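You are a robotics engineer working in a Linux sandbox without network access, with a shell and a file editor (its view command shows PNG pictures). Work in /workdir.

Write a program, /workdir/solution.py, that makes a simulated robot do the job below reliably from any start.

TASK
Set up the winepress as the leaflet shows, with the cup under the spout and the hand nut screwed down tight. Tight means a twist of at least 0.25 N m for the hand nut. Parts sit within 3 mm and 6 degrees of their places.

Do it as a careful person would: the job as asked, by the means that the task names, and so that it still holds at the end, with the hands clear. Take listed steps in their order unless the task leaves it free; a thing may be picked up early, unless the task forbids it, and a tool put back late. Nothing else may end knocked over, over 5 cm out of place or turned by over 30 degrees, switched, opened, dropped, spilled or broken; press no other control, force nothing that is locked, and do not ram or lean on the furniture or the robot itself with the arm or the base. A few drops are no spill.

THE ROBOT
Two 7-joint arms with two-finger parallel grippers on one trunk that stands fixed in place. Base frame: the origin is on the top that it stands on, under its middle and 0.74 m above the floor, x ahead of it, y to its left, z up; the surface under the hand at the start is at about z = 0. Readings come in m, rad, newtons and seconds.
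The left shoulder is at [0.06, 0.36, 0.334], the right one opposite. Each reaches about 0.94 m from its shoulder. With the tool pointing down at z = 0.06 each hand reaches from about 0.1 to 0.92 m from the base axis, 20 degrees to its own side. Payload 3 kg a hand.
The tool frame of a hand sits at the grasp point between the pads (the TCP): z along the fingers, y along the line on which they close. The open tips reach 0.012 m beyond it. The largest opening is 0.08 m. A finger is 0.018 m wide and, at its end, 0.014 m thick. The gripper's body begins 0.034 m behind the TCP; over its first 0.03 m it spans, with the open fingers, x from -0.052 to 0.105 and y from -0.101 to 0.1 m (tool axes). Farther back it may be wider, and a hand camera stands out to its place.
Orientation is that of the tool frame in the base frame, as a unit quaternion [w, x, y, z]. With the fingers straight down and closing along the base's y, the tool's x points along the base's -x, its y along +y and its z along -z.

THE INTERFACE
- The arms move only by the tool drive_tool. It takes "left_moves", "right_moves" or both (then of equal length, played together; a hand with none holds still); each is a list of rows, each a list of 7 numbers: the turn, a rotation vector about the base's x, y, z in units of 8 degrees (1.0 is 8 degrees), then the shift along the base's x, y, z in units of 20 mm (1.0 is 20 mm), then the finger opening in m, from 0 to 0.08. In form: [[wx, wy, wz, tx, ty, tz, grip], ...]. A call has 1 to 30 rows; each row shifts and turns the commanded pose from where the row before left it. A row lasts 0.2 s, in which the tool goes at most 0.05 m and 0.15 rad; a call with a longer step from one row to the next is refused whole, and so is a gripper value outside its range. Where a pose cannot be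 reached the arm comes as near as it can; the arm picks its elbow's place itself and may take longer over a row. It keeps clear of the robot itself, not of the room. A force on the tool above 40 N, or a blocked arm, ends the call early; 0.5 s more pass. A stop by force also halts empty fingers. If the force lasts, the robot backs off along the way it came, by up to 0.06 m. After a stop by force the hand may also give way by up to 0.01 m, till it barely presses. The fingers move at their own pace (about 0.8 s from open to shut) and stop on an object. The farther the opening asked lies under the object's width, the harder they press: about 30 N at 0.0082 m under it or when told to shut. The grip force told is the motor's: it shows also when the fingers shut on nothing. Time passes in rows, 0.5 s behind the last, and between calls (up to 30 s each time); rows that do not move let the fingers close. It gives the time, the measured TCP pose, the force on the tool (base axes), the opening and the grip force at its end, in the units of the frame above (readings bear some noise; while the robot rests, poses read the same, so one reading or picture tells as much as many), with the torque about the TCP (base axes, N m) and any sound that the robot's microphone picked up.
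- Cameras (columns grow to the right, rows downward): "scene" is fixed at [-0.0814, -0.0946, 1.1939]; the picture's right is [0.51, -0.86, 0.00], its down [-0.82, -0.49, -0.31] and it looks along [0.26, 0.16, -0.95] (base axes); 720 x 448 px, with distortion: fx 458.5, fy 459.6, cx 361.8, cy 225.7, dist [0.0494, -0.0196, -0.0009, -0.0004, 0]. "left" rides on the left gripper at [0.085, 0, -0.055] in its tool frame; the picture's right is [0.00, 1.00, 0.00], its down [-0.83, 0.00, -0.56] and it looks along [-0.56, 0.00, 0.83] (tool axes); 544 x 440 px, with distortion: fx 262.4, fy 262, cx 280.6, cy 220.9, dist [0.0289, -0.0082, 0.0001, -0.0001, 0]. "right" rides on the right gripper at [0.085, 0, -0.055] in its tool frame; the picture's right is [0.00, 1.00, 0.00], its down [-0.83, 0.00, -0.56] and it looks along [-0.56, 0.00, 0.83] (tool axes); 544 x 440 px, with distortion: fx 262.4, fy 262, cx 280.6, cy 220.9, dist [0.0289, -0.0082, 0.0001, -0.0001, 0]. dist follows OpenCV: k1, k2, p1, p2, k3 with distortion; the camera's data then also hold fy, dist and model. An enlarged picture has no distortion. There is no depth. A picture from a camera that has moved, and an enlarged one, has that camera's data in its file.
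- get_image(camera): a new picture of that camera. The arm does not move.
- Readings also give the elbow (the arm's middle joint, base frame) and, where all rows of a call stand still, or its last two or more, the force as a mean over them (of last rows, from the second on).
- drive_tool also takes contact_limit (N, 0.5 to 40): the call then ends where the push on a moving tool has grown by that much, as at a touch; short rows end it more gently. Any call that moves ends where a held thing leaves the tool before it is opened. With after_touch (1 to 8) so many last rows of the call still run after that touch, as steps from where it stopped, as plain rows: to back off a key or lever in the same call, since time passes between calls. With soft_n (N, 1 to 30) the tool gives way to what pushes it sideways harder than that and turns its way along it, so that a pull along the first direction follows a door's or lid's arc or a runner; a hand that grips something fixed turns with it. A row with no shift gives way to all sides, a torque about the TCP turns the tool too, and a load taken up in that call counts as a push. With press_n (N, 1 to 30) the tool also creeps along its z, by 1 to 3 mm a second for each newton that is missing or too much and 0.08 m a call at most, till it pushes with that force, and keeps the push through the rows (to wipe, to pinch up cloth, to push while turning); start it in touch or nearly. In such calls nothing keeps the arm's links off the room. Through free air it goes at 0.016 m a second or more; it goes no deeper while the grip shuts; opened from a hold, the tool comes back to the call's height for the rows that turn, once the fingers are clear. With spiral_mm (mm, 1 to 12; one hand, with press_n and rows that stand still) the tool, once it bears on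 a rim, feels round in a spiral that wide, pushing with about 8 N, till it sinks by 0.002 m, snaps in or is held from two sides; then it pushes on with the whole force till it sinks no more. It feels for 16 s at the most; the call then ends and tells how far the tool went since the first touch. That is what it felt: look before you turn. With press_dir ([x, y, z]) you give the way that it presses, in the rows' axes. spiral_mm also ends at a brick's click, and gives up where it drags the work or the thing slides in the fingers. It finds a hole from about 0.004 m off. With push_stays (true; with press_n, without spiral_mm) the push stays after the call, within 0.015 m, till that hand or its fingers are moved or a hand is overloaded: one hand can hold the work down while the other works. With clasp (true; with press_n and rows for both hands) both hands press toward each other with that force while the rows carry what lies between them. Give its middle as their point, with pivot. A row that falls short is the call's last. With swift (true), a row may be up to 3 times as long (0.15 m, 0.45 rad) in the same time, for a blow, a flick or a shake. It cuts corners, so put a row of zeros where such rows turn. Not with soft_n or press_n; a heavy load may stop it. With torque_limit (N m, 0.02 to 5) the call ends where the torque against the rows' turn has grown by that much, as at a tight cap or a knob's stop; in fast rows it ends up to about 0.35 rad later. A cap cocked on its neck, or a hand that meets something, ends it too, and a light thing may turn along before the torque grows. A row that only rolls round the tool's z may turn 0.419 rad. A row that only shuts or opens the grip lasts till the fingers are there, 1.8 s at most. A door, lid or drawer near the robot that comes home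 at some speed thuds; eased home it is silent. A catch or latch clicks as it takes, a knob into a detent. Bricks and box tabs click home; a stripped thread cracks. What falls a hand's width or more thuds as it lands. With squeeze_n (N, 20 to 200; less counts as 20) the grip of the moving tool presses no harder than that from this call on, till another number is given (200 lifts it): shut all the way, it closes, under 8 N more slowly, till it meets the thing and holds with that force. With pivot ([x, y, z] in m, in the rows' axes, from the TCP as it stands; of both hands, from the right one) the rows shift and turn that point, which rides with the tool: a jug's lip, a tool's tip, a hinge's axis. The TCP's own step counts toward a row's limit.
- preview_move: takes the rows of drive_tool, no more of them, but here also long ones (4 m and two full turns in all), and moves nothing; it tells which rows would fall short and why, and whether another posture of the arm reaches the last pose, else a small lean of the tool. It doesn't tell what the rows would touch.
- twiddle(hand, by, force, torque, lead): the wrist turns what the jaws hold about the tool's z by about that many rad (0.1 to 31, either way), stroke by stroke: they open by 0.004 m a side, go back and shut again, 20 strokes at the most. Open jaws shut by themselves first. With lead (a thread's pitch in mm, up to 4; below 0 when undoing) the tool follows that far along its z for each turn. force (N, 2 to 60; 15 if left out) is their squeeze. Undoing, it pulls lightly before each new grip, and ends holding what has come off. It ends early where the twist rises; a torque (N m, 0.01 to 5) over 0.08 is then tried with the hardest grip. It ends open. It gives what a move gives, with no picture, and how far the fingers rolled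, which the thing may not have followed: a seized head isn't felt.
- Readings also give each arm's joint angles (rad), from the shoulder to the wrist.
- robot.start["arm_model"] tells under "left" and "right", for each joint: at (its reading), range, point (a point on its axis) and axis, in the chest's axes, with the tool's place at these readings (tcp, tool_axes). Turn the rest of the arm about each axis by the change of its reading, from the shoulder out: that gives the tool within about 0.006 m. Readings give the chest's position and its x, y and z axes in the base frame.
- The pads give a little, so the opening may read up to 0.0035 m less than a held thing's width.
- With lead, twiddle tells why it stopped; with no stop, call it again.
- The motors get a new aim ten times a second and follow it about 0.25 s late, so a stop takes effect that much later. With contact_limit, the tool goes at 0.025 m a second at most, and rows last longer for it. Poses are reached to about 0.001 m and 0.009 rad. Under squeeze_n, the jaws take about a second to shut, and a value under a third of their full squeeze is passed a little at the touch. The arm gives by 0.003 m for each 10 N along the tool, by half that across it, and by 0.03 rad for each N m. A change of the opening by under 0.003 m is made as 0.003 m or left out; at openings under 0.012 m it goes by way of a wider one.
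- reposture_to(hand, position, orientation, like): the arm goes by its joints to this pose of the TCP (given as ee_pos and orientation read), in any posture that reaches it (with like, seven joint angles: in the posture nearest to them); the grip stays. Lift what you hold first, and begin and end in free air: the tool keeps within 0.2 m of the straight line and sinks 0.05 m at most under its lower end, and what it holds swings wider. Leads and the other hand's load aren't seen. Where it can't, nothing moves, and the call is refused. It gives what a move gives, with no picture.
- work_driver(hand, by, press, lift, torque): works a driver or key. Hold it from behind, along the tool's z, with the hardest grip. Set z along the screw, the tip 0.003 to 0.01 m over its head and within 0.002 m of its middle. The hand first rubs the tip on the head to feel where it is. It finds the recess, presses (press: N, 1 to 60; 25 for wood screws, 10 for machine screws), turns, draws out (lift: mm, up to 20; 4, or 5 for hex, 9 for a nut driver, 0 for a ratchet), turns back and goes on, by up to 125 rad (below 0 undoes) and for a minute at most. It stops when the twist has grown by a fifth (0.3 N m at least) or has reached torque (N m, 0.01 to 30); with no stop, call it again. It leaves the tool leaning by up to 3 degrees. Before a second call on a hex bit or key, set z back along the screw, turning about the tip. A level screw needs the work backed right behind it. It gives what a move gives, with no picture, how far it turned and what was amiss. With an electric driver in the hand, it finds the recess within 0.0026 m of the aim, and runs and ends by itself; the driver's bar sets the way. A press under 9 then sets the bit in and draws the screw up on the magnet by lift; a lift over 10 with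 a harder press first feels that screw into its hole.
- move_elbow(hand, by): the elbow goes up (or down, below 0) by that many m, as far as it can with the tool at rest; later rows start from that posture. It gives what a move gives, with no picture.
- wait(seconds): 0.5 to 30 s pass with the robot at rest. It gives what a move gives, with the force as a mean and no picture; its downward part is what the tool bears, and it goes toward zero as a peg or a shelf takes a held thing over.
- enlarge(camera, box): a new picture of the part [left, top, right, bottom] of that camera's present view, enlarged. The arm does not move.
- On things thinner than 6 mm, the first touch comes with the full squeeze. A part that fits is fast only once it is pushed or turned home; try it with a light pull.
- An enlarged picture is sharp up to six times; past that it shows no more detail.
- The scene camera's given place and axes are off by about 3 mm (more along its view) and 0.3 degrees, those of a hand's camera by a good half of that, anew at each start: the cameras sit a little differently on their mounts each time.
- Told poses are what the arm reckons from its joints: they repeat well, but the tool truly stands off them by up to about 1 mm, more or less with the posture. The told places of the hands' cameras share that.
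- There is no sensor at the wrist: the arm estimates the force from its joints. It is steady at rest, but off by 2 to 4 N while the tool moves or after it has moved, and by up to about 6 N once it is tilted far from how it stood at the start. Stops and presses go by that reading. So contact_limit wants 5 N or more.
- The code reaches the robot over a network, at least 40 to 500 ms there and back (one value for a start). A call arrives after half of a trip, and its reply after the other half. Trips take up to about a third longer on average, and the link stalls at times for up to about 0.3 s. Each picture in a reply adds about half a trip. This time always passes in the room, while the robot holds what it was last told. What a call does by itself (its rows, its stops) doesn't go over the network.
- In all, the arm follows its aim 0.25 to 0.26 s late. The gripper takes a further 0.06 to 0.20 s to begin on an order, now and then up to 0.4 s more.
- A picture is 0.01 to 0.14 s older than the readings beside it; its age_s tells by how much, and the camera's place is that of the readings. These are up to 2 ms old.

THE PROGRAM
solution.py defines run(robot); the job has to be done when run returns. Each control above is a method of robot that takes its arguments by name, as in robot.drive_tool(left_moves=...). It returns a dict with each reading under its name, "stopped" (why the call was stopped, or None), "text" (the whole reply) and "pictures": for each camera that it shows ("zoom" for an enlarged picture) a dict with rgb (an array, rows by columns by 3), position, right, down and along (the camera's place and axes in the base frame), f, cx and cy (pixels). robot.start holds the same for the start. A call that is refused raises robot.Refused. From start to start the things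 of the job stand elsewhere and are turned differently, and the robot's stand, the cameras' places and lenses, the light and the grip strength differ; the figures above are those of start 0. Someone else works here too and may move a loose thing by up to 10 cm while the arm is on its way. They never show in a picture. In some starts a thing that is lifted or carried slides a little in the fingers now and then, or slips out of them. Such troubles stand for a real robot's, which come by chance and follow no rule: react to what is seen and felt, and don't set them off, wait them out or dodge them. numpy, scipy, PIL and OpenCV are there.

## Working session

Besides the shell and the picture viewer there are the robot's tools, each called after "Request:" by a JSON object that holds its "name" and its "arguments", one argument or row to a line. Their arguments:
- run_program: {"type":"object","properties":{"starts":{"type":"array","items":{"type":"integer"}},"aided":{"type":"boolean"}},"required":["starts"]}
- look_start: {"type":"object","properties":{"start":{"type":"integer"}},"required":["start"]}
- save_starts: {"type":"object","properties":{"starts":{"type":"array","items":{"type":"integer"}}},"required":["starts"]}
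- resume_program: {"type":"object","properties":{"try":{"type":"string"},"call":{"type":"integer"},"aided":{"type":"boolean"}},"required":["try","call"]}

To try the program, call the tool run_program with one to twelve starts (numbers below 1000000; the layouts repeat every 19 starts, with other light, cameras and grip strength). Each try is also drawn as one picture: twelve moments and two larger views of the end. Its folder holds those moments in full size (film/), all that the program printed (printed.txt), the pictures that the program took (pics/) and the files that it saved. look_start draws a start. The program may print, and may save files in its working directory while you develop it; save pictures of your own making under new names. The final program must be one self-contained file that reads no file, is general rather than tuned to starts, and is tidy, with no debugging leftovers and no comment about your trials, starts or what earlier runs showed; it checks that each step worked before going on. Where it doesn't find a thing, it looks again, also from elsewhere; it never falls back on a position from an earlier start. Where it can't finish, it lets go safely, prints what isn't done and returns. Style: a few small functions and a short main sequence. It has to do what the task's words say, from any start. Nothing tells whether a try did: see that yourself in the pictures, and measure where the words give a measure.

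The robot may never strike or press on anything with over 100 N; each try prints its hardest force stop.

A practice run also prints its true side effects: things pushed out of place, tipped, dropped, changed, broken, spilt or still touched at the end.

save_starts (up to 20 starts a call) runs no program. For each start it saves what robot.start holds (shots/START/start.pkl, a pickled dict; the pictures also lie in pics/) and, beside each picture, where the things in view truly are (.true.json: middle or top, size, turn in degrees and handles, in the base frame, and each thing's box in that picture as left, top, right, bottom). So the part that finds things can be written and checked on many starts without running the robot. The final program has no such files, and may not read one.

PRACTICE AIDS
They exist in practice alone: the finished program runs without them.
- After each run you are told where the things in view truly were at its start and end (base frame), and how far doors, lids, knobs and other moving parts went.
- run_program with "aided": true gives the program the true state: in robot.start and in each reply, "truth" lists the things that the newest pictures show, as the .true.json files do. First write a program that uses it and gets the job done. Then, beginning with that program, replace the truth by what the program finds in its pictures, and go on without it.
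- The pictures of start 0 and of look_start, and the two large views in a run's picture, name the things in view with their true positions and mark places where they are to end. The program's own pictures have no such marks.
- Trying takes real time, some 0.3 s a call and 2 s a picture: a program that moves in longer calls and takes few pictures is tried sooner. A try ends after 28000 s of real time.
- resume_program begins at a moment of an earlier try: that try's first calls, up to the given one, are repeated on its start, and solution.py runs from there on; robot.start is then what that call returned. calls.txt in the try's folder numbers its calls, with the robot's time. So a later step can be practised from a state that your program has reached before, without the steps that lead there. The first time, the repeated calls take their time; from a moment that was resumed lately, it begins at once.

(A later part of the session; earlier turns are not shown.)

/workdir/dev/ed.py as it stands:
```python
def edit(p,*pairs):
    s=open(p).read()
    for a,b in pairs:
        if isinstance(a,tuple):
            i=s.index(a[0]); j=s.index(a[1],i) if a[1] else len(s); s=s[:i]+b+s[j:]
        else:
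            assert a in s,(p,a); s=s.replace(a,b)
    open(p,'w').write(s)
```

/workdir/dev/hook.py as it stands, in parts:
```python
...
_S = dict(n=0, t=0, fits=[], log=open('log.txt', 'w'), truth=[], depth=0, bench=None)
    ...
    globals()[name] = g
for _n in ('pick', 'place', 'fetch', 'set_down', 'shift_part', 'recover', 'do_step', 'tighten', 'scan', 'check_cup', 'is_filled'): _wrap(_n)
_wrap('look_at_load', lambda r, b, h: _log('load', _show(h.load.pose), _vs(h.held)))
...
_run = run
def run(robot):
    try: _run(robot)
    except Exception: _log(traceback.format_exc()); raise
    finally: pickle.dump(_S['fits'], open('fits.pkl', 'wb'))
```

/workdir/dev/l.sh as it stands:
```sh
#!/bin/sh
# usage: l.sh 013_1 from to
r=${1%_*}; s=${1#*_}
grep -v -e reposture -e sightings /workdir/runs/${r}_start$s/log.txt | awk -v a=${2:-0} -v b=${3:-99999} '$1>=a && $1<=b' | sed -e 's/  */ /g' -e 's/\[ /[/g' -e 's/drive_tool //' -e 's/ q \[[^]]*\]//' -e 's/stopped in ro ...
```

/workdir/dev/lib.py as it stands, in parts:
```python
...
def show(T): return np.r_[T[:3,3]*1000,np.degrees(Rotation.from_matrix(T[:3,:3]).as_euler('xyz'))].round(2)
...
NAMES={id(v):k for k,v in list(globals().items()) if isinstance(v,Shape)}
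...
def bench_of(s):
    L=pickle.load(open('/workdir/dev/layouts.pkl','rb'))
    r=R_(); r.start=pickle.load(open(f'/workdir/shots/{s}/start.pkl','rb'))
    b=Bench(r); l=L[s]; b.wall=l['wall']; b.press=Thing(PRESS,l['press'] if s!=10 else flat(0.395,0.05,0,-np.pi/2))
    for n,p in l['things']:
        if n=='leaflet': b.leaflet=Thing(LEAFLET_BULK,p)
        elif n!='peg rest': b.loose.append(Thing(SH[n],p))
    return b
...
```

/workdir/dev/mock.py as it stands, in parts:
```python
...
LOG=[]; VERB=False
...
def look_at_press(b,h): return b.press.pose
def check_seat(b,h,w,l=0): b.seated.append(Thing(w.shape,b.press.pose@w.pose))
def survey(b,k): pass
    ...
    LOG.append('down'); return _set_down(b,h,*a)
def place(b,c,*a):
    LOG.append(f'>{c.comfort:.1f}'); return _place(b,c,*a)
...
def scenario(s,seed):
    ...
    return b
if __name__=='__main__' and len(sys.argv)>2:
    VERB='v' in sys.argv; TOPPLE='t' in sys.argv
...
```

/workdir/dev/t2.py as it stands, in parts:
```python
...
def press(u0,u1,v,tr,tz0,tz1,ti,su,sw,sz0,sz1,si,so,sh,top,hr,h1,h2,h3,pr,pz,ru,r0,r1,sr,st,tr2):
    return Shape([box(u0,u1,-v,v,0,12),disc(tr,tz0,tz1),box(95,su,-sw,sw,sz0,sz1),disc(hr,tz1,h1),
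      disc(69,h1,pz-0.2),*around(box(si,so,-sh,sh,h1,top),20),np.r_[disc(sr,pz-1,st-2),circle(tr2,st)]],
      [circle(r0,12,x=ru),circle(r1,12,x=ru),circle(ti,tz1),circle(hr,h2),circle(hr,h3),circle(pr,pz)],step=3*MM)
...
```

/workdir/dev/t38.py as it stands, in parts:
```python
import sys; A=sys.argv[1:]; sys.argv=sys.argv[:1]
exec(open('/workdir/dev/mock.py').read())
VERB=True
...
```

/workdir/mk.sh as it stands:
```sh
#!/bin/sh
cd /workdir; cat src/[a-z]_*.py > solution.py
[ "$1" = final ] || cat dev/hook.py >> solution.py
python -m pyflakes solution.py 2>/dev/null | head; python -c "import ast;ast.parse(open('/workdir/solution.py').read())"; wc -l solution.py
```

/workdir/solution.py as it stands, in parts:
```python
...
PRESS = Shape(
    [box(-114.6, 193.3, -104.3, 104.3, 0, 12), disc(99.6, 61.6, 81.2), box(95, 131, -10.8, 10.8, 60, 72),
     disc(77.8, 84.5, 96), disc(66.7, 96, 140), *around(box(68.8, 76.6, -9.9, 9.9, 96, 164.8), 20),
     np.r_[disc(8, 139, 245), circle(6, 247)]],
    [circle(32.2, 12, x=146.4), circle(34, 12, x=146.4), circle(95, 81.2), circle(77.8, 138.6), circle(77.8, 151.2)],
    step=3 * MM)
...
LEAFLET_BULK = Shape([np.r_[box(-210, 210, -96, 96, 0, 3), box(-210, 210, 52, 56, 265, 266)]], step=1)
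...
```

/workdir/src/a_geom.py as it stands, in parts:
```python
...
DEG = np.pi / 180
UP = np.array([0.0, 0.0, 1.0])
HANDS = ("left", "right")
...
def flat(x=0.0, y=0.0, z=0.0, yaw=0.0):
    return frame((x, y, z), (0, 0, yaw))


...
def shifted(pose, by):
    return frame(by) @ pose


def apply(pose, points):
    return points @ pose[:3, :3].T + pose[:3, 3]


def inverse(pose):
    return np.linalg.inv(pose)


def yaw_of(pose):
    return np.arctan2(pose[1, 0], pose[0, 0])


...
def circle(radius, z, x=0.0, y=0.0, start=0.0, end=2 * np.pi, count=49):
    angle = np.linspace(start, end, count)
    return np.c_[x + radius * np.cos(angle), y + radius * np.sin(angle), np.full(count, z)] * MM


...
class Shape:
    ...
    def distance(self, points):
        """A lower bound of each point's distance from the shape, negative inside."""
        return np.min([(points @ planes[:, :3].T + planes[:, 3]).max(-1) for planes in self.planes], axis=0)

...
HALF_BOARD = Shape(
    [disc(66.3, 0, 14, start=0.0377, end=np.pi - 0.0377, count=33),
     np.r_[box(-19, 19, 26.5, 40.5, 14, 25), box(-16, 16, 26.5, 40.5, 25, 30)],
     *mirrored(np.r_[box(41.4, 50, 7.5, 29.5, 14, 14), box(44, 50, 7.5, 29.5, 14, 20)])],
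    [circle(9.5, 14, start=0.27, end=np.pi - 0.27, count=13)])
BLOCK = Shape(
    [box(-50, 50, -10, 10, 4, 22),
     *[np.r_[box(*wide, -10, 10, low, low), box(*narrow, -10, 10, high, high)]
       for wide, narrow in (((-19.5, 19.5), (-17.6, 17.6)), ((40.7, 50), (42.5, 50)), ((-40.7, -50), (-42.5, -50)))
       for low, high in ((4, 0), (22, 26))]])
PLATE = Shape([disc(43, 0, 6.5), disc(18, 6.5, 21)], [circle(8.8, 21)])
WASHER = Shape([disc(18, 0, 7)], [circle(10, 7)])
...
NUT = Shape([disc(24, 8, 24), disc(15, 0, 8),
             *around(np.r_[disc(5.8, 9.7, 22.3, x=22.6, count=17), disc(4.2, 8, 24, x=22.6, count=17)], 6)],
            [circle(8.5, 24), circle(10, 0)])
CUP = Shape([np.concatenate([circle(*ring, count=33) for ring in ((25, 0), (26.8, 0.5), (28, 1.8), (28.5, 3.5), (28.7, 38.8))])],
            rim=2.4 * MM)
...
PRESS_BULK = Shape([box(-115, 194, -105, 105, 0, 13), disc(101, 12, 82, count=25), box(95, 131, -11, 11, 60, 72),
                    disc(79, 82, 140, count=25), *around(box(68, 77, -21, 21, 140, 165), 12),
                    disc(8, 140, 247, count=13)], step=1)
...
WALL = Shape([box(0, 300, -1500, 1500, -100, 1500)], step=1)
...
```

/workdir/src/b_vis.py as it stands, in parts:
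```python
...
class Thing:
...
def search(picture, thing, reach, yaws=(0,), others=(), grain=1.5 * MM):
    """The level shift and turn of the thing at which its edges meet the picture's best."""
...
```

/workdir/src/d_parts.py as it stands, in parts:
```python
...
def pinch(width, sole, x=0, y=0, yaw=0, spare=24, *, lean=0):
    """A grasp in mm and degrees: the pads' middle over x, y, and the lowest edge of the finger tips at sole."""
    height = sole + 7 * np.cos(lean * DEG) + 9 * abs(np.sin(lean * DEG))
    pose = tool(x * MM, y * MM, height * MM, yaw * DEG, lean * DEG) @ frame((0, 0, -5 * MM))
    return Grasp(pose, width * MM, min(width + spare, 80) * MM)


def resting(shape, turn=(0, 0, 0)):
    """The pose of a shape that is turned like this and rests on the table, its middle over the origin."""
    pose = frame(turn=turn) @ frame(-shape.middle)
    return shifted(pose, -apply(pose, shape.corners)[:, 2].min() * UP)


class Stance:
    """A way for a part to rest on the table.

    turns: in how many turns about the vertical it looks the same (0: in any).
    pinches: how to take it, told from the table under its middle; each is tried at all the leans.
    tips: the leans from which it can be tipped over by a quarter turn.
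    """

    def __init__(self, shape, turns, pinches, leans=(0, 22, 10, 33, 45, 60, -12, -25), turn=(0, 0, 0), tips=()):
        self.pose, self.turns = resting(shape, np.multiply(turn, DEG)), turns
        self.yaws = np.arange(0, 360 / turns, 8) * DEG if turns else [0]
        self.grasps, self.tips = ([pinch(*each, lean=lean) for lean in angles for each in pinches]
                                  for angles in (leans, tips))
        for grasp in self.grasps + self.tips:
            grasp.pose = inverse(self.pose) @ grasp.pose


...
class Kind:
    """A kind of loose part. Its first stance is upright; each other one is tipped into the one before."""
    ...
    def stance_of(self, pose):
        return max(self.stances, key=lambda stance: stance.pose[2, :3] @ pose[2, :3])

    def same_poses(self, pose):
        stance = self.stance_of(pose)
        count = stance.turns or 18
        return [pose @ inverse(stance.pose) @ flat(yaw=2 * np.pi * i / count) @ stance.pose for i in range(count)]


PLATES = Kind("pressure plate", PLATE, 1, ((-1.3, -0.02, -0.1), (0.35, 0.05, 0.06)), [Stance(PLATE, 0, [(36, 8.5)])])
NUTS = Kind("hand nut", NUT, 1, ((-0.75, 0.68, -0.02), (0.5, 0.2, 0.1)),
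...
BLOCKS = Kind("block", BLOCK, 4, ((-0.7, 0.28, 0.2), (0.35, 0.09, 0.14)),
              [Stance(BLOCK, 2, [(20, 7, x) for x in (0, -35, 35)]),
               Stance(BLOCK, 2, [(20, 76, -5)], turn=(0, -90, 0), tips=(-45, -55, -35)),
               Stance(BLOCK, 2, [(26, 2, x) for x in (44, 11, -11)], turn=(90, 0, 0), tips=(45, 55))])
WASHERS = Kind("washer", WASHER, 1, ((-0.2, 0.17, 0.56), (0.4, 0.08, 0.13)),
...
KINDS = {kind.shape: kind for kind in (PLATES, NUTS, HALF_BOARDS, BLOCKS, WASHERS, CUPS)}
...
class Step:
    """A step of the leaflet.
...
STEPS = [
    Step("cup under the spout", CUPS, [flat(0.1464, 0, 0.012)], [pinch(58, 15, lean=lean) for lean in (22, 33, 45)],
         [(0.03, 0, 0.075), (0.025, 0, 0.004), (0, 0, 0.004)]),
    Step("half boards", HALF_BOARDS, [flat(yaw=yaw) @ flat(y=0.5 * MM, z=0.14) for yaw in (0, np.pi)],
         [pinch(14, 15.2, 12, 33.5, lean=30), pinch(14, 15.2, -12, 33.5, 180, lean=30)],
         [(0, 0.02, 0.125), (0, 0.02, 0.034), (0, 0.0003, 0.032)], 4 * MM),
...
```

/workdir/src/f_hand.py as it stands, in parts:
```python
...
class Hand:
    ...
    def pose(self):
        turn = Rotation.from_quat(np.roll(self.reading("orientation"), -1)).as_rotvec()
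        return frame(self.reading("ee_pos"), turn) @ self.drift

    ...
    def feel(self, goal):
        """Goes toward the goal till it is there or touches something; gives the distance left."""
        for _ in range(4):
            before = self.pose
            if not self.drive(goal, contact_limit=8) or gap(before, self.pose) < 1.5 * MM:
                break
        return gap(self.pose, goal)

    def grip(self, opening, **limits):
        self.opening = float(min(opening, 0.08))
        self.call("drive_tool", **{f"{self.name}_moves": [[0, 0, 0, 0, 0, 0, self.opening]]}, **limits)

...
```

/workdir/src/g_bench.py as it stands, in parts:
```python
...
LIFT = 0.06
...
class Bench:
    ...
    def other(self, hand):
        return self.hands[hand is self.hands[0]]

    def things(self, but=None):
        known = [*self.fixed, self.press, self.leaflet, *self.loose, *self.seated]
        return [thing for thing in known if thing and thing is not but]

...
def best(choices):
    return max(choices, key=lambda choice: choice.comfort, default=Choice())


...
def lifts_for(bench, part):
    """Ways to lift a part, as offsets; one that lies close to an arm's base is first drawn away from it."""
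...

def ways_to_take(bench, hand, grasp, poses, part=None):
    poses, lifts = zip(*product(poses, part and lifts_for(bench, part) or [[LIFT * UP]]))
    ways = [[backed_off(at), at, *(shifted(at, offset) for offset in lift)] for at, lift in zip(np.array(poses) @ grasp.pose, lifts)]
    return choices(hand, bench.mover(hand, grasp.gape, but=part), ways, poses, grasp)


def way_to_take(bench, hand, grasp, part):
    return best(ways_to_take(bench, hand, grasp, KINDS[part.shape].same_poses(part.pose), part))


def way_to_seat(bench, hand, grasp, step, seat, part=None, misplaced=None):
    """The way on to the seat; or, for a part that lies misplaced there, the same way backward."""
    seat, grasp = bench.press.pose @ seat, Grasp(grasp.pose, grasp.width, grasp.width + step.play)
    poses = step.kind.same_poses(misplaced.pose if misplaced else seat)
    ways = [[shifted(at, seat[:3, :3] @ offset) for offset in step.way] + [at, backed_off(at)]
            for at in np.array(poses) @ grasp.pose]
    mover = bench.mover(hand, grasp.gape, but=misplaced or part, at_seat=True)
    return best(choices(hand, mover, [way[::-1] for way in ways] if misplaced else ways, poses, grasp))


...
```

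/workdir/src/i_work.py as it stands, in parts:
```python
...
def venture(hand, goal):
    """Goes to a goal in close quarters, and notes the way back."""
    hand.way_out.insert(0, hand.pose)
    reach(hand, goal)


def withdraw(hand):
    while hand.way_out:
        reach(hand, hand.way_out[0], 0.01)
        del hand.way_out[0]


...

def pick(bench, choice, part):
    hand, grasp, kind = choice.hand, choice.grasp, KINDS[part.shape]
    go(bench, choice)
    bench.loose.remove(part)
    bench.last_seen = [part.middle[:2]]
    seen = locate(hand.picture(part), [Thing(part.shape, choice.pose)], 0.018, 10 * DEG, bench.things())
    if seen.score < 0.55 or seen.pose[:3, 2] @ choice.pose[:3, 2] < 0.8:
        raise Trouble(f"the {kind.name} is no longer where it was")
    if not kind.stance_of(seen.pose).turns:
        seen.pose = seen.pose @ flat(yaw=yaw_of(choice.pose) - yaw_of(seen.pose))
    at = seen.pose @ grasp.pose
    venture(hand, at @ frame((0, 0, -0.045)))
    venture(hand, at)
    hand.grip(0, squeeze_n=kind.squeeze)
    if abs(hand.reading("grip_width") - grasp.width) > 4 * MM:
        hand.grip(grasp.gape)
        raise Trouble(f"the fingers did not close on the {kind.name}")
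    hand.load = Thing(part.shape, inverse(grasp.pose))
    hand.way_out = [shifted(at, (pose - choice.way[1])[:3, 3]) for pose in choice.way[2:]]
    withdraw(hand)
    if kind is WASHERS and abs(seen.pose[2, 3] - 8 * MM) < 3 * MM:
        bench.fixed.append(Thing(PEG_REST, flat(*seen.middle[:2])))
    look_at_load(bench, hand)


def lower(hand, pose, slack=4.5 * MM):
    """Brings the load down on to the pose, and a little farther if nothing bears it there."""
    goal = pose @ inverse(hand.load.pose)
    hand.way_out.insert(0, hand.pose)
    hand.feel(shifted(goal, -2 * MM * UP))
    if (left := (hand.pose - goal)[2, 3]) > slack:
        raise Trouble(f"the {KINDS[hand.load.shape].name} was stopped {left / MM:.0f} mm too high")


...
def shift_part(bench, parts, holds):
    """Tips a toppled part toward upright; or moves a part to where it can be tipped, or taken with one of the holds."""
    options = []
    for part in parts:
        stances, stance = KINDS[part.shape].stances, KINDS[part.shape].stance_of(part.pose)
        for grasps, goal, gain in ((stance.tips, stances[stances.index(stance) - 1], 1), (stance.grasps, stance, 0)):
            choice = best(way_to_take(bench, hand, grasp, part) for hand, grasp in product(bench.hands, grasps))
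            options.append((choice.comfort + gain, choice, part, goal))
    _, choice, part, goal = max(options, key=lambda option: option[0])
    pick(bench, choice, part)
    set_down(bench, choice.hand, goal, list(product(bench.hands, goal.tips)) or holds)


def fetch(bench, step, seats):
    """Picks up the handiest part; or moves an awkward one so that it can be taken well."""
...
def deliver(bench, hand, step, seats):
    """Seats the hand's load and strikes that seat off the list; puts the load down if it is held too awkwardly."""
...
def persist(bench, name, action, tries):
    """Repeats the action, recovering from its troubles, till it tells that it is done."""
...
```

```bash
cd /workdir && export OMP_NUM_THREADS=1 OPENBLAS_NUM_THREADS=1 && cat > dev/t43.py <<'E'
import sys; A=sys.argv[1:]; sys.argv=sys.argv[:1]
exec(open('/workdir/dev/mock.py').read())
ORDER=[CUP,HALF_BOARD,BLOCK,PLATE,WASHER,NUT]
def moved(s,i,seed):
    b=scenario(s,0); rng=np.random.default_rng([s,i,seed]); b.loose.sort(key=lambda p:ORDER.index(p.shape)); p=b.loose[i]
    rest=[q for q in b.loose if ORDER.index(q.shape)>ORDER.index(p.shape)]
    b.loose=rest
    if p.shape is not CUP: b.seated.append(Thing(CUP,b.press.pose@STEPS[0].seats[0]))
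    o=[Thing(WALL,b.wall),b.leaflet,Thing(PRESS_BULK,b.press.pose),*b.fixed,*b.loose]
    for _ in range(100):
        a=rng.uniform(0,7); t=Thing(p.shape,flat(*(p.pose[:2,3]+rng.uniform(0.03,0.1)*np.array([np.cos(a),np.sin(a)])),0,yaw_of(p.pose)+rng.uniform(-0.5,0.5)))
        if min(x.distance(apply(t.pose,t.shape.edges[::4,0])).min() for x in o)>0.004: break
    b.loose.append(t); return b,t
if __name__=='__main__' and A:
    import collections; C=collections.Counter(); N=collections.Counter(); bad=[]
    for seed in eval(A[0]):
        for s in range(19):
            for i in range(10):
                b,t=moved(s,i,seed); k=KINDS[t.shape]; N[k.name]+=1
                if not any(way_to_take(b,h,g,t) for g in k.stances[0].grasps for h in b.hands):
                    C[k.name]+=1; bad.append((s,i,seed))
                    near=min(b.things(but=t)+[Thing(WALL,b.wall)],key=lambda o:o.distance(apply(t.pose,t.shape.skin)).min())
                    print((s,i,seed),k.name,show(t.pose)[[0,1,5]].round(),'rel',show(inverse(b.press.pose)@t.pose)[[0,1,5]].round(),NAMES[id(near.shape)],round(near.distance(apply(t.pose,t.shape.skin)).min()*1000),flush=True)
    print(C,N); print(bad)
E
(python dev/t43.py "range(1,4)" > my/a.txt &  python dev/t43.py "range(4,7)" > my/b.txt; wait); cat my/a.txt my/b.txt
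```

```text
(5, 5, 1) block [120. -58. -38.] rel [217. -61.  98.] PRESS 7
(5, 3, 2) block [ 136.   91. -108.] rel [ 101. -156.   27.] PRESS 20
(5, 4, 2) block [ 410. -317.   38.] rel [193. 327. 173.] WALL 94
(10, 4, 2) block [ 170. -281.  -67.] rel [ 331. -225.   23.] ARM_BASE 18
(11, 6, 3) block [ 257. -153.  102.] rel [ 109. -142. -168.] PRESS 17
Counter({'block': 5}) Counter({'block': 228, 'half board': 114, 'cup': 57, 'pressure plate': 57, 'washer': 57, 'hand nut': 57})
[(5, 5, 1), (5, 3, 2), (5, 4, 2), (10, 4, 2), (11, 6, 3)]
(5, 3, 4) block [170. 150. -72.] rel [  36. -173.   63.] PRESS 20
(16, 5, 5) block [ 204. -348.  -92.] rel [ 397. -200.   -2.] ARM_BASE 54
(7, 3, 6) block [276.   8.  88.] rel [ 137. -123.  179.] PRESS 8
(11, 1, 6) half board [ 52. 178.  63.] rel [-221. -349.  154.] ARM_BASE 8
(13, 5, 6) block [ 125.   15. -173.] rel [  36. -230.  -82.] POLE 28
Counter({'block': 4, 'half board': 1}) Counter({'block': 228, 'half board': 114, 'cup': 57, 'pressure plate': 57, 'washer': 57, 'hand nut': 57})
[(5, 3, 4), (16, 5, 5), (7, 3, 6), (11, 1, 6), (13, 5, 6)]
```

```bash
cd /workdir && python - <<'E'
import glob,re
for r in sorted(glob.glob('runs/017_*')+glob.glob('runs/018_*')+glob.glob('runs/021_*')+glob.glob('runs/022_*')):
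    L=open(r+'/log.txt').read().split('\n')
    for i,l in enumerate(L):
        if 'SLIP' in l or ('REFUSED' in l and 'slipped' in l):
            j=i
            while not re.search(r'\[0\. 0\. 0\.\] g0 ',L[j]): j-=1
            moves=sum(' . ' in x and 'drive' in x or 'reposture' in x for x in L[j+1:i])
            p0=re.findall(r'\[([^\]]*)\]',L[j])[1].split()[:3]; p1=re.findall(r'\[([^\]]*)\]',l)
            print(r[5:],'dt %.0f'%(float(l.split()[1])-float(L[j].split()[1])),'moves',moves,p0,p1[0].split()[:3] if p1 else '',l.split('the ',1)[1][:12])
E
```

```text
017_start13 dt 2 moves 0 ['597.3', '-87.2', '29.8'] ['597.5', '-87.6', '59.3'] half board s
017_start9 dt 7 moves 1 ['647.1', '82.2', '24.1'] ['557.6', '41.6', '260.8'] pressure pla
018_start24 dt 3 moves 0 ['399.1', '387.4', '29.9'] ['399.6', '386.3', '89.4'] half board s
018_start25 dt 7 moves 1 ['356.5', '292.', '30.2'] ['367.5', '300.2', '119.8'] half board s
018_start26 dt 2 moves 0 ['302.8', '366.7', '27.4'] ['303.8', '368.4', '43.4'] half board s
018_start30 dt 7 moves 1 ['111.3', '186.9', '29.9'] ['257.5', '186.1', '252.'] half board s
018_start33 dt 2 moves 0 ['327.1', '308.4', '30.2'] ['327.2', '308.6', '53.6'] half board s
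018_start33 dt 8 moves 1 ['620.3', '-343.6', '29.'] ['564.7', '-162.5', '178.3'] block slippe
018_start33 dt 7 moves 1 ['166.4', '160.6', '17.5'] ['183.2', '166.2', '103.2'] hand nut sli
018_start34 dt 2 moves 0 ['152.9', '47.8', '29.6'] ['153.6', '47.2', '56.9'] half board s
021_start58 dt 4 moves 0 ['585.2', '-72.1', '25.2'] ['584.7', '-72.', '54.7'] block slippe
021_start58 dt 9 moves 1 ['634.8', '34.7', '22.7'] ['545.6', '-1.6', '284.1'] pressure pla
021_start59 dt 6 moves 0 ['377.3', '406.7', '19.5'] ['378.3', '406.7', '79.1'] hand nut sli
021_start60 dt 6 moves 0 ['349.4', '-529.3', '27.5'] ['350.', '-529.9', '87.1'] block slippe
021_start64 dt 9 moves 1 ['409.1', '-155.6', '29.4'] ['469.', '-38.3', '210.9'] block slippe
021_start66 dt 4 moves 0 ['303.1', '-230.', '25.4'] ['302.8', '-229.3', '48.9'] block slippe
021_start67 dt 16 moves 3 ['224.', '26.2', '29.2'] ['273.1', '230.4', '303.9'] half board s
021_start67 dt 5 moves 0 ['572.9', '-200.', '28.8'] ['572.6', '-199.9', '72.2'] block slippe
022_start100 dt 4 moves 0 ['497.8', '226.1', '29.8'] ['497.2', '225.9', '61.4'] half board s
022_start100 dt 6 moves 0 ['497.9', '226.3', '30.2'] ['497.9', '226.1', '90.'] half board s
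022_start101 dt 10 moves 1 ['561.1', '-247.3', '29.4'] ['519.7', '-146.', '245.'] block slippe
022_start106 dt 6 moves 0 ['407.4', '262.9', '21.7'] ['407.2', '263.1', '80.7'] washer slipp
```

```bash
cd /workdir && cp -r src src_022 && python - <<'E'
exec(open('/workdir/dev/ed.py').read())
edit('src/d_parts.py',
('''    tips: the leans from which it can be tipped over by a quarter turn.
    """

    def __init__(self, shape, turns, pinches, leans=(0, 22, 10, 33, 45, 60, -12, -25), turn=(0, 0, 0), tips=()):
        self.pose, self.turns = resting(shape, np.multiply(turn, DEG)), turns
        self.yaws = np.arange(0, 360 / turns, 8) * DEG if turns else [0]
        self.grasps, self.tips = ([pinch(*each, lean=lean) for lean in angles for each in pinches]
                                  for angles in (leans, tips))
        for grasp in self.grasps + self.tips:
''','''    tips: the leans from which it can be tipped over by a quarter turn.
    askew: pinches that will do only for dragging it.
    """

    def __init__(self, shape, turns, pinches, leans=(0, 22, 10, 33, 45, 60, -12, -25), turn=(0, 0, 0), tips=(), askew=()):
        self.pose, self.turns = resting(shape, np.multiply(turn, DEG)), turns
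        self.yaws = np.arange(0, 360 / turns, 8) * DEG if turns else [0]
        self.grasps, self.tips, self.drags = ([pinch(*each, lean=lean) for lean in angles for each in holds]
                                              for holds, angles in ((pinches, leans), (pinches, tips), (askew, (0, 25, 50))))
        for grasp in self.grasps + self.tips + self.drags:
'''),
('''PLATES = Kind(''','''ASKEW = [(42, sole, x, 0, yaw) for sole in (7, 16) for x in (-25, 25) for yaw in (-45, 45)]
PLATES = Kind('''),
('''[Stance(BLOCK, 2, [(20, 7, x) for x in (0, -35, 35)]),''','''[Stance(BLOCK, 2, [(20, 7, x) for x in (0, -35, 35)], askew=ASKEW),'''),
('''turn=(90, 0, 0), tips=(45, 55))])''','''turn=(90, 0, 0), tips=(45, 55), askew=ASKEW)])'''),
)
edit('src/g_bench.py',
('''def ways_to_take(bench, hand, grasp, poses, part=None):
    poses, lifts = zip(*product(poses, part and lifts_for(bench, part) or [[LIFT * UP]]))
''','''def ways_to_take(bench, hand, grasp, poses, part=None, lifts=()):
    poses, lifts = zip(*product(poses, lifts or part and lifts_for(bench, part) or [[LIFT * UP]]))
'''),
('''def way_to_seat(''','''def way_to_drag(bench, part):
    """The part is drawn over the table in one of the directions that gain it the most room."""
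    kind, skin = KINDS[part.shape], apply(part.pose, part.shape.skin)
    others = [Thing(WALL, bench.wall @ flat(x=-0.1)), *bench.things(but=part)]

    def room(shift):
        return sum(min(other.distance(skin + share * shift).min() for other in others) for share in (0.25, 0.5, 1))

    shifts = [shift for shift in sorted(circle(60, 1, count=13)[1:], key=room)[-3:] if room(shift) > room(0)]
    lifts = [[shift, shift + LIFT * UP] for shift in shifts]
    return best(way for hand, grasp in product(bench.hands, kind.stance_of(part.pose).drags) if lifts
                for way in ways_to_take(bench, hand, grasp, kind.same_poses(part.pose), part, lifts))


def way_to_seat('''))
edit('src/i_work.py',
('''def pick(bench, choice, part):
    hand, grasp, kind''','''def straddle(bench, choice, part):
    """Brings the open fingers round the part, by sight; gives the part as seen and the rest of the way, fitted to it."""
    hand, grasp, kind'''),
('''    venture(hand, at)
    hand.grip(0, squeeze_n=kind.squeeze)
''','''    venture(hand, at)
    return seen, [shifted(at, (pose - choice.way[1])[:3, 3]) for pose in choice.way[2:]]


def pick(bench, choice, part):
    hand, grasp, kind = choice.hand, choice.grasp, KINDS[part.shape]
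    seen, lift = straddle(bench, choice, part)
    hand.grip(0, squeeze_n=kind.squeeze)
'''),
('''    hand.load = Thing(part.shape, inverse(grasp.pose))
    hand.way_out = [shifted(at, (pose - choice.way[1])[:3, 3]) for pose in choice.way[2:]]
''','''    hand.load, hand.way_out = Thing(part.shape, inverse(grasp.pose)), lift
'''),
('''def lower(hand''','''def drag(bench, choice, part):
    """Draws a part out of a tight spot. It may swivel on the way, and so has to be looked for afterward."""
    hand, (_, (goal, _)) = choice.hand, straddle(bench, choice, part)
    hand.grip(0, squeeze_n=20)
    hand.feel(goal)
    hand.grip(choice.grasp.gape)
    hand.way_out = [shifted(hand.pose, LIFT * UP)]
    withdraw(hand)


def lower(hand'''),
('''    _, choice, part, goal = max(options, key=lambda option: option[0])
''','''    _, choice, part, goal = max(options, key=lambda option: option[0])
    if not choice:
        return drag(bench, *max(((way_to_drag(bench, part), part) for part in parts), key=lambda option: option[0].comfort))
'''),
)
E
cat >> dev/mock.py <<'E'
E
python - <<'E'
exec(open('/workdir/dev/ed.py').read())
edit('/workdir/dev/mock.py',
('def check_seat(b,h,w,l=0)','def check_seat(b,h,w,*l)'),
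('def place(b,c,*a):','''_drag=drag
def drag(b,c,part):
    if c: c.hand.expected=c.grasp.width
    LOG.append(f'drag{c.hand.name[0].upper() if c else "?"}{c.comfort:.1f}'); _drag(b,c,part)
    b.loose.append(Thing(part.shape,shifted(part.pose,(c.way[2]-c.way[1])[:3,3]*(1,1,0))))
def place(b,c,*a):'''))
E
cat > dev/t44.py <<'E'
import sys; B=sys.argv[1:]; sys.argv=sys.argv[:1]
exec(open('/workdir/dev/t43.py').read())
globals()['is_filled']=lambda *a: False
for c in eval(B[0]):
    if c==101:
        b,t=moved(6,5,1); t.pose=flat(0.558,0.032,0,-111*DEG)
    else: b,t=moved(*c)
    step=STEPS[3] if t.shape is BLOCK else STEPS[1]; step=Step(step.name,step.kind,step.seats[:1],step.grasps,step.way,step.play)
    LOG.clear(); t0=time.process_time(); out=io.StringIO(); res='ok'
    with contextlib.redirect_stdout(out):
        try: persist(b,'x',(lambda seats=list(step.seats): (deliver(b,[h for h in b.hands if h.load][0],step,seats) if any(h.load for h in b.hands) else fetch(b,step,seats), not seats)[1]),7)
        except Stuck as e: res='FAIL'
    print(c,res,set(out.getvalue().split('\n')[:-1]) or '','t%.0f'%(time.process_time()-t0),' '.join(LOG[:8]),flush=True)
E
./mk.sh; export OMP_NUM_THREADS=1 OPENBLAS_NUM_THREADS=1
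(python dev/t44.py "[101,(5, 5, 1), (5, 3, 2), (5, 4, 2), (10, 4, 2), (11, 6, 3)]" > my/a.txt 2>&1 &  python dev/t44.py "[(5, 3, 4), (16, 5, 5), (7, 3, 6), (11, 1, 6), (13, 5, 6)]" > my/b.txt 2>&1; wait); cat my/a.txt my/b.txt
```

```text
1634 solution.py
101 ok  t1 blR1.0 >1.9
(5, 5, 1) FAIL {'x: out of reach'} t48 drag?-inf drag?-inf drag?-inf drag?-inf drag?-inf drag?-inf drag?-inf
(5, 3, 2) ok  t9 dragR1.6 blR1.8 >1.8
(5, 4, 2) ok  t8 dragL1.9 blR2.0 >1.9
(10, 4, 2) ok  t6 dragR1.4 blL1.9 >1.9
(11, 6, 3) ok  t8 dragL1.0 blL2.0 >1.8
(5, 3, 4) ok  t8 dragR1.4 blR1.9 >1.8
(16, 5, 5) ok  t6 dragL1.9 blL1.9 >1.9
(7, 3, 6) ok  t9 dragL1.0 blL2.0 >1.9
(11, 1, 6) FAIL {'x: out of reach'} t22 drag?-inf drag?-inf drag?-inf drag?-inf drag?-inf drag?-inf drag?-inf
(13, 5, 6) ok  t9 dragR1.5 blR2.0 >1.8
```

```bash
cd /workdir && grep -E " wall | press \[" runs/022_start101/log.txt | cut -c1-250; dev/l.sh 022_101 268 283 | cut -c1-160 | head -40; python - <<'E'
exec(open('/workdir/dev/lib.py').read())
b=bench_of(6); print(show(b.wall),show(b.press.pose),show(b.leaflet.pose))
E
```

```text
   7    9.8  wall [828.   0.   0.   0.   0.   0.] press [393.5  49.3   0.1  -0.    0.  -90.2] 0.76 leaflet [705.  318.9   0.3  -0.   -0.  -90.3] 0.85
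  37   55.3  press [394.1  50.    0.1  -0.    0.  -90.1] [-0.7 -0.6  1.9 -0.1  0.2  0.2] [-0.  -0.1 -1.2  0.   0.  -0.2]
268 fit press PRESS 0.73 [394. 49.1 -0.6 -0. -0. -90. ] moved [-0. -0.8 -0.6] 
269 fit check_seat BLOCK 0.95 [364.1 49.1 171.2 0. 0.1 89.7] moved [0. -0. -0.2] 
269 > fetch upper blocks
269 > pick left 1.58
274 . l [0. 0. 0.] g44 [546.3 -86.8 75.1 179.9 -45.3 82.5] w44.4 F [-0.7 0.1 1.2] 
276 fit pick BLOCK 0.26 [545.9 -0.3 -0. 0. 0. -109.1] moved [0. 0. -0.] 
276 fit pick BLOCK 0.27 [545.9 -1.7 2.3 0. 0. -108.7] moved [0. -1.4 2.3] 
276 fit pick BLOCK 0.37 [543.9 -3.5 5.6 -4.8 -3.3 -110.4] moved [-0.7 -2.9 5.6] 
276 fit pick BLOCK 0.35 [541.7 0.6 6.2 -13.1 8.6 -111.4] moved [-2.2 0.2 0.4] 
276 fit pick BLOCK 0.30 [538.7 -8.2 12.4 -14. -12.8 -107.5] moved [-3.6 -1. -1.4] 
276 fit pick BLOCK 0.36 [542.7 -7.7 10.7 -5.3 -9.5 -110. ] moved [-1.5 0.2 -4.5] 
276 fit pick BLOCK 0.32 [545.7 -0.4 1.9 1.5 2.5 -110.2] moved [-0.8 1.6 -3.4] 
276 fit pick BLOCK 0.43 [544.9 -1.4 6.9 -5.1 7.7 -111.2] moved [-0.7 2.1 -6.3] 
276 fit pick BLOCK 0.34 [545.8 -2.7 7.8 -2.5 6.2 -110.9] moved [-0.3 2. -7.3] 
276 ! pick the block is no longer where it was
276 ! fetch the block is no longer where it was
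276 > recover
281 > scan right
283 fit scan BLOCK 0.96 [558. 30. -0. 0. 0. 69.4] moved [-0. -0.4 -0. ] 
283 fit scan BLOCK 0.60 [556.3 14.1 50. -72.2 -90. 137. ] moved [-0.6 -0.8 0. ] 
283 > fetch upper blocks
283 > shift_part
283 > pick
283 ! pick out of reach
283 ! shift_part out of reach
283 ! fetch out of reach
283 > recover
283 > fetch upper blocks
283 > shift_part
283 > pick
283 ! pick out of reach
283 ! shift_part out of reach
283 ! fetch out of reach
283 > recover
283 > fetch upper blocks
283 > shift_part
283 > pick
283 ! pick out of reach
283 ! shift_part out of reach
283 ! fetch out of reach
[824.   0.   0.   0.   0.   0.] [393.77  46.71  -0.     0.    -0.01 -91.43] [707. 319.   0.   0.   0. -91.]
```

```bash
cd /workdir && export OMP_NUM_THREADS=1 OPENBLAS_NUM_THREADS=1 && sed -i 's/b,t=moved(6,5,1); t.pose=flat(0.558,0.032,0,-111\*DEG)/b,t=moved(6,5,1); t.pose=flat(0.558,0.030,0,69.4*DEG); b.press.pose=flat(0.3941,0.05,0,-90.1*DEG)/' dev/t44.py && python dev/t44.py "[101]"; (python dev/t38.py "[(s,k) for s in (0,3,6,9,12,15) for k in (2,4,6,8)]" > my/a.txt 2>&1 & python dev/t38.py "[(s,k) for s in (1,4,7,10,13,16) for k in (10,12,1,3)]" > my/b.txt 2>&1; wait); cat my/a.txt my/b.txt | grep -E "drag|FAIL|Error" | cut -c1-200; cat my/a.txt my/b.txt | wc -l
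```

```text
101 ok  t8 dragR1.8 blR1.7 >1.9
3 2 ok [ -17. -147.    0.    0.    0.  -16.]  t9 dragL1.2 blL2.0 >1.9
3 6 ok [-100.  138.    0.   -0.   -0. -138.]  t8 dragL1.2 blR2.0 >1.9
6 6 ok [-104.  135.    0.   -0.   -0. -136.]  t12 dragL1.2 dragL1.2 blL2.0 >1.9
9 6 ok [-103.  136.    0.   -0.   -0. -137.]  t8 dragL1.2 blL1.9 >1.9
12 6 ok [-13. 184.   0.   0.   0.  45.]  t8 dragL1.3 blL2.0 >1.9
15 6 FAIL [-100.  138.   -0.   -0.   -0. -138.] {'upper blocks: out of reach': 16} t103 drag?-inf drag?-inf drag?-inf drag?-inf drag?-inf drag?-inf drag?-inf drag?-inf
1 10 FAIL [-80. 158.  10.  90.  -0. 150.] {'upper blocks: out of reach': 16} t112 drag?-inf drag?-inf drag?-inf drag?-inf drag?-inf drag?-inf drag?-inf drag?-inf
10 10 ok [-80. 158.  10.  90.  -0. 150.]  t22 dragL1.1 blL1.5 down blR1.9 down blR2.0 down blR2.0
48
```

Request:
{"name": "run_program", "arguments": {
  "starts": [101]
}}

```text
start 101: the program ran to its end; ended at 761 s after 381 calls; force stops 0; side effects: none; picture: runs/023_start101/film.png
truly, at the start (base frame, m): half board middle [0.195, 0.288, 0.015], turned -73.0 degrees; notched block middle [0.177, -0.029, 0.013], turned -114.0 degrees; notched block middle [0.2, -0.203, 0.013], turned 167.0 degrees; half board middle [0.361, 0.28, 0.015], turned -69.0 degrees; notched block middle [0.557, -0.009, 0.013], turned -97.0 degrees; notched block middle [0.532, -0.279, 0.013], turned -135.0 degrees; pressure plate middle [0.528, 0.245, 0.011], turned -90.0 degrees; thick washer middle [0.548, 0.335, 0.012], turned -90.0 degrees; enamel cup middle [0.619, -0.161, 0.02], turned -20.0 degrees; hand nut middle [0.374, 0.528, 0.012], turned 58.0 degrees; leaflet middle [0.707, 0.319, 0.133], turned -91.0 degrees;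 peg rest middle [0.548, 0.335, 0.007], turned -90.0 degrees
truly, at the end (base frame, m): half board middle [0.429, 0.05, 0.155], turned -90.0 degrees; notched block middle [0.365, 0.051, 0.185], turned -90.0 degrees; notched block middle [0.395, 0.02, 0.167], turned 180.0 degrees; half board middle [0.361, 0.05, 0.155], turned 89.0 degrees; notched block middle [0.425, 0.05, 0.185], turned -90.0 degrees; notched block middle [0.395, 0.08, 0.167], turned 0.0 degrees; pressure plate middle [0.395, 0.05, 0.208], turned 3.0 degrees; thick washer middle [0.395, 0.05, 0.222], turned 138.0 degrees; enamel cup middle [0.395, -0.097, 0.032], turned -160.0 degrees; hand nut middle [0.395, 0.05, 0.238], turned 1.0 degrees
```

```bash
cd /workdir && tail -n 14 runs/022_start101/calls.txt | cut -c1-120; grep -c drag solution.py; cat dev/flip.py | head -50
```

```text
272 454.3 s reposture_to
273 456.6 s reposture_to
274 458.4 s drive_tool
275 459.5 s wait
276 459.6 s enlarge
277 463.3 s reposture_to
278 466.4 s reposture_to
279 469.6 s reposture_to
280 472.1 s reposture_to
281 473.1 s wait
282 473.2 s enlarge
283 474.8 s enlarge
284 507.3 s reposture_to
285 510.5 s reposture_to
7

# ---- dev: turn cup and nut over first, then have them set upright
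def _flip(robot):
    bench = Bench(robot)
    get_bearings(bench); calibrate(bench); survey(bench, KINDS.values())
    for kind, step in ((CUPS, STEPS[0]), (NUTS, STEPS[-1])):
        try:
            for i, st in enumerate(kind.stances[1:], 1):
                def over():
                    survey(bench, [kind])
                    part = next(p for p in bench.loose if p.shape is kind.shape)
                    choice = best(way_to_take(bench, hand, grasp, part) for hand, grasp in product(bench.hands, st.tips))
                    holds = list(product(bench.hands, st.tips))
                    if not choice:
                        shift_part(bench, [part], holds); return False
                    pick(bench, choice, part)
                    set_down(bench, choice.hand, st, list(product(bench.hands, kind.stances[-1].tips)))
                    return True
                persist(bench, 'flip', over, 4)
            part = bench.loose.pop(); bench.last_seen = [part.middle[:2]]
            _log('FLIPPED', kind.name); print('flipped', kind.name)
            def back():
                if any(h.load for h in bench.hands): return True
                survey(bench, [kind]); fetch(bench, step, step.seats)
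            persist(bench, 'back', back, 10)
            h = next(h for h in bench.hands if h.load); print('upright', kind.name, tilt_of(h.held.pose) / DEG)
            set_down(bench, h)
        except (Stuck, Trouble, StopIteration) as e: print('failed', kind.name, e)
    stand_down(bench)
_run = _flip
```

Request:
{"name": "resume_program", "arguments": {
  "try": "022_start101",
  "call": 285
}}

```text
start 101: the program crashed; ended at 511 s after 0 calls; force stops 0; side effects: none; picture: runs/024_start101/film.png
truly, at the start (base frame, m): half board middle [0.195, 0.288, 0.015], turned -73.0 degrees; notched block middle [0.177, -0.029, 0.013], turned -114.0 degrees; notched block middle [0.2, -0.203, 0.013], turned 167.0 degrees; half board middle [0.361, 0.28, 0.015], turned -69.0 degrees; notched block middle [0.557, -0.009, 0.013], turned -97.0 degrees; notched block middle [0.532, -0.279, 0.013], turned -135.0 degrees; pressure plate middle [0.528, 0.245, 0.011], turned -90.0 degrees; thick washer middle [0.548, 0.335, 0.012], turned -90.0 degrees; enamel cup middle [0.619, -0.161, 0.02], turned -20.0 degrees; hand nut middle [0.374, 0.528, 0.012], turned 58.0 degrees; leaflet middle [0.707, 0.319, 0.133], turned -91.0 degrees; peg rest middle [0.548, 0.335, 0.007], turned -90.0 degrees
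truly, at the end (base frame, m): half board middle [0.429, 0.049, 0.155], turned -90.0 degrees; notched block middle [0.395, 0.02, 0.167], turned 179.0 degrees; notched block middle [0.395, 0.08, 0.167], turned -179.0 degrees; half board middle [0.36, 0.05, 0.155], turned 90.0 degrees; notched block middle [0.558, 0.032, 0.013], turned -111.0 degrees; notched block middle [0.365, 0.05, 0.185], turned -90.0 degrees; pressure plate middle [0.528, 0.245, 0.011], turned -90.0 degrees; thick washer middle [0.548, 0.335, 0.012], turned -90.0 degrees; enamel cup middle [0.395, -0.096, 0.032], turned -152.0 degrees; hand nut middle [0.374, 0.528, 0.012], turned 58.0 degrees
Traceback (most recent call last):
  File "solution.py", line 1632, in run
    try: _run(robot)
         ~~~~^^^^^^^
  File "solution.py", line 1551, in run
    bench, to_do = Bench(robot), [step.name for step in STEPS] + ["cup still under the spout", "tightening"]
                   ~~~~~^^^^^^^
  File "solution.py", line 937, in __init__
    self.hands = [Hand(robot, name) for name in HANDS]
                  ~~~~^^^^^^^^^^^^^
  File "solution.py", line 847, in __init__
    self.readings, self.lens = dict(robot.start), robot.start["pictures"][name]
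                                                  ~~~~~~~~~~~~~~~~~~~~~~~^^^^^^
KeyError: 'left'
```

```bash
cd /workdir && python - <<'E'
exec(open('/workdir/dev/ed.py').read())
edit('/workdir/dev/hook.py',
('''def run(robot):
    try: _run(robot)''','''def run(robot):
    for h in HANDS:
        if h not in robot.start.setdefault('pictures', {}):
            robot.start['pictures'][h] = robot.get_image(camera=h)['pictures'][h]; _S['n'] += 1
    try: _run(robot)'''),
("'set_down', 'shift_part',","'set_down', 'shift_part', 'drag',"))
E
./mk.sh
```

```text
1637 solution.py
```

Request:
{"name": "resume_program", "arguments": {
  "try": "022_start101",
  "call": 285
}}

```text
start 101: the program ran to its end; ended at 634 s after 73 calls; force stops 0; side effects: none; picture: runs/025_start101/film.png
truly, at the start (base frame, m): half board middle [0.195, 0.288, 0.015], turned -73.0 degrees; notched block middle [0.177, -0.029, 0.013], turned -114.0 degrees; notched block middle [0.2, -0.203, 0.013], turned 167.0 degrees; half board middle [0.361, 0.28, 0.015], turned -69.0 degrees; notched block middle [0.557, -0.009, 0.013], turned -97.0 degrees; notched block middle [0.532, -0.279, 0.013], turned -135.0 degrees; pressure plate middle [0.528, 0.245, 0.011], turned -90.0 degrees; thick washer middle [0.548, 0.335, 0.012], turned -90.0 degrees; enamel cup middle [0.619, -0.161, 0.02], turned -20.0 degrees; hand nut middle [0.374, 0.528, 0.012], turned 58.0 degrees; leaflet middle [0.707, 0.319, 0.133], turned -91.0 degrees; peg rest middle [0.548, 0.335, 0.007], turned -90.0 degrees
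truly, at the end (base frame, m): half board middle [0.429, 0.049, 0.155], turned -90.0 degrees; notched block middle [0.395, 0.02, 0.167], turned 179.0 degrees; notched block middle [0.395, 0.08, 0.167], turned -179.0 degrees; half board middle [0.36, 0.05, 0.155], turned 90.0 degrees; notched block middle [0.558, 0.032, 0.013], turned -111.0 degrees; notched block middle [0.365, 0.05, 0.185], turned -90.0 degrees; pressure plate middle [0.528, 0.245, 0.011], turned -90.0 degrees; thick washer middle [0.548, 0.335, 0.012], turned -90.0 degrees; enamel cup middle [0.395, -0.096, 0.032], turned -152.0 degrees; hand nut middle [0.374, 0.528, 0.012], turned 58.0 degrees
Not done: cup under the spout, half boards, lower blocks, upper blocks, pressure plate, washer, hand nut, cup still under the spout, tightening (the press or the leaflet was not found)
```

```bash
cd /workdir && cat > dev/known.py <<'E'

# ---- dev: fixtures as measured by the resumed try
def get_bearings(bench):
    bench.wall = flat(0.828)
    bench.press = Thing(PRESS, flat(0.3941, 0.05, 0, -90.1 * DEG))
    bench.leaflet = Thing(LEAFLET_BULK, flat(0.705, 0.3189, 0, -90.3 * DEG))
E
./mk.sh && cat dev/known.py >> solution.py
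```

```text
1637 solution.py
```

Request:
{"name": "resume_program", "arguments": {
  "try": "022_start101",
  "call": 285
}}

```text
start 101: the program ran to its end; ended at 1083 s after 273 calls; force stops 0; side effects: none; picture: runs/026_start101/film.png
truly, at the start (base frame, m): half board middle [0.195, 0.288, 0.015], turned -73.0 degrees; notched block middle [0.177, -0.029, 0.013], turned -114.0 degrees; notched block middle [0.2, -0.203, 0.013], turned 167.0 degrees; half board middle [0.361, 0.28, 0.015], turned -69.0 degrees; notched block middle [0.557, -0.009, 0.013], turned -97.0 degrees; notched block middle [0.532, -0.279, 0.013], turned -135.0 degrees; pressure plate middle [0.528, 0.245, 0.011], turned -90.0 degrees; thick washer middle [0.548, 0.335, 0.012], turned -90.0 degrees; enamel cup middle [0.619, -0.161, 0.02], turned -20.0 degrees; hand nut middle [0.374, 0.528, 0.012], turned 58.0 degrees; leaflet middle [0.707, 0.319, 0.133], turned -91.0 degrees; peg rest middle [0.548, 0.335, 0.007], turned -90.0 degrees
truly, at the end (base frame, m): half board middle [0.429, 0.049, 0.155], turned -90.0 degrees; notched block middle [0.395, 0.02, 0.167], turned 179.0 degrees; notched block middle [0.395, 0.08, 0.167], turned -179.0 degrees; half board middle [0.36, 0.05, 0.155], turned 90.0 degrees; notched block middle [0.558, 0.032, 0.013], turned -111.0 degrees; notched block middle [0.365, 0.05, 0.185], turned -90.0 degrees; pressure plate middle [0.528, 0.245, 0.011], turned -90.0 degrees; thick washer middle [0.548, 0.335, 0.012], turned -90.0 degrees; enamel cup middle [0.395, -0.096, 0.032], turned -152.0 degrees; hand nut middle [0.374, 0.528, 0.012], turned 58.0 degrees
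Not done: half boards, lower blocks, upper blocks, pressure plate, washer, hand nut, cup still under the spout, tightening (no half board was found)
```

```bash
cd /workdir && cat >> dev/known.py <<'E'
    for step, seats in ((STEPS[0], [0]), (STEPS[1], [0, 1]), (STEPS[2], [0, 1]), (STEPS[3], [1])):
        bench.seated += [Thing(step.kind.shape, bench.press.pose @ step.seats[i]) for i in seats]
_do = do_step
def do_step(bench, step):
    if step in STEPS[:3]: return
    if step is STEPS[3]: step.seats = step.seats[:1]
    _do(bench, step)
E
./mk.sh && cat dev/known.py >> solution.py
```

```text
1637 solution.py
```

Request:
{"name": "resume_program", "arguments": {
  "try": "022_start101",
  "call": 285
}}

```text
start 101: the program ran to its end; ended at 998 s after 200 calls; force stops 0; side effects: none; picture: runs/027_start101/film.png
truly, at the start (base frame, m): half board middle [0.195, 0.288, 0.015], turned -73.0 degrees; notched block middle [0.177, -0.029, 0.013], turned -114.0 degrees; notched block middle [0.2, -0.203, 0.013], turned 167.0 degrees; half board middle [0.361, 0.28, 0.015], turned -69.0 degrees; notched block middle [0.557, -0.009, 0.013], turned -97.0 degrees; notched block middle [0.532, -0.279, 0.013], turned -135.0 degrees; pressure plate middle [0.528, 0.245, 0.011], turned -90.0 degrees; thick washer middle [0.548, 0.335, 0.012], turned -90.0 degrees; enamel cup middle [0.619, -0.161, 0.02], turned -20.0 degrees; hand nut middle [0.374, 0.528, 0.012], turned 58.0 degrees; leaflet middle [0.707, 0.319, 0.133], turned -91.0 degrees; peg rest middle [0.548, 0.335, 0.007], turned -90.0 degrees
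truly, at the end (base frame, m): half board middle [0.429, 0.049, 0.155], turned -90.0 degrees; notched block middle [0.395, 0.02, 0.167], turned 179.0 degrees; notched block middle [0.395, 0.08, 0.167], turned -179.0 degrees; half board middle [0.361, 0.05, 0.155], turned 90.0 degrees; notched block middle [0.425, 0.051, 0.185], turned 90.0 degrees; notched block middle [0.365, 0.05, 0.185], turned -90.0 degrees; pressure plate middle [0.395, 0.05, 0.208], turned -18.0 degrees; thick washer middle [0.395, 0.05, 0.222], turned 146.0 degrees; enamel cup middle [0.395, -0.096, 0.032], turned -152.0 degrees; hand nut middle [0.395, 0.05, 0.238], turned 0.0 degrees
```

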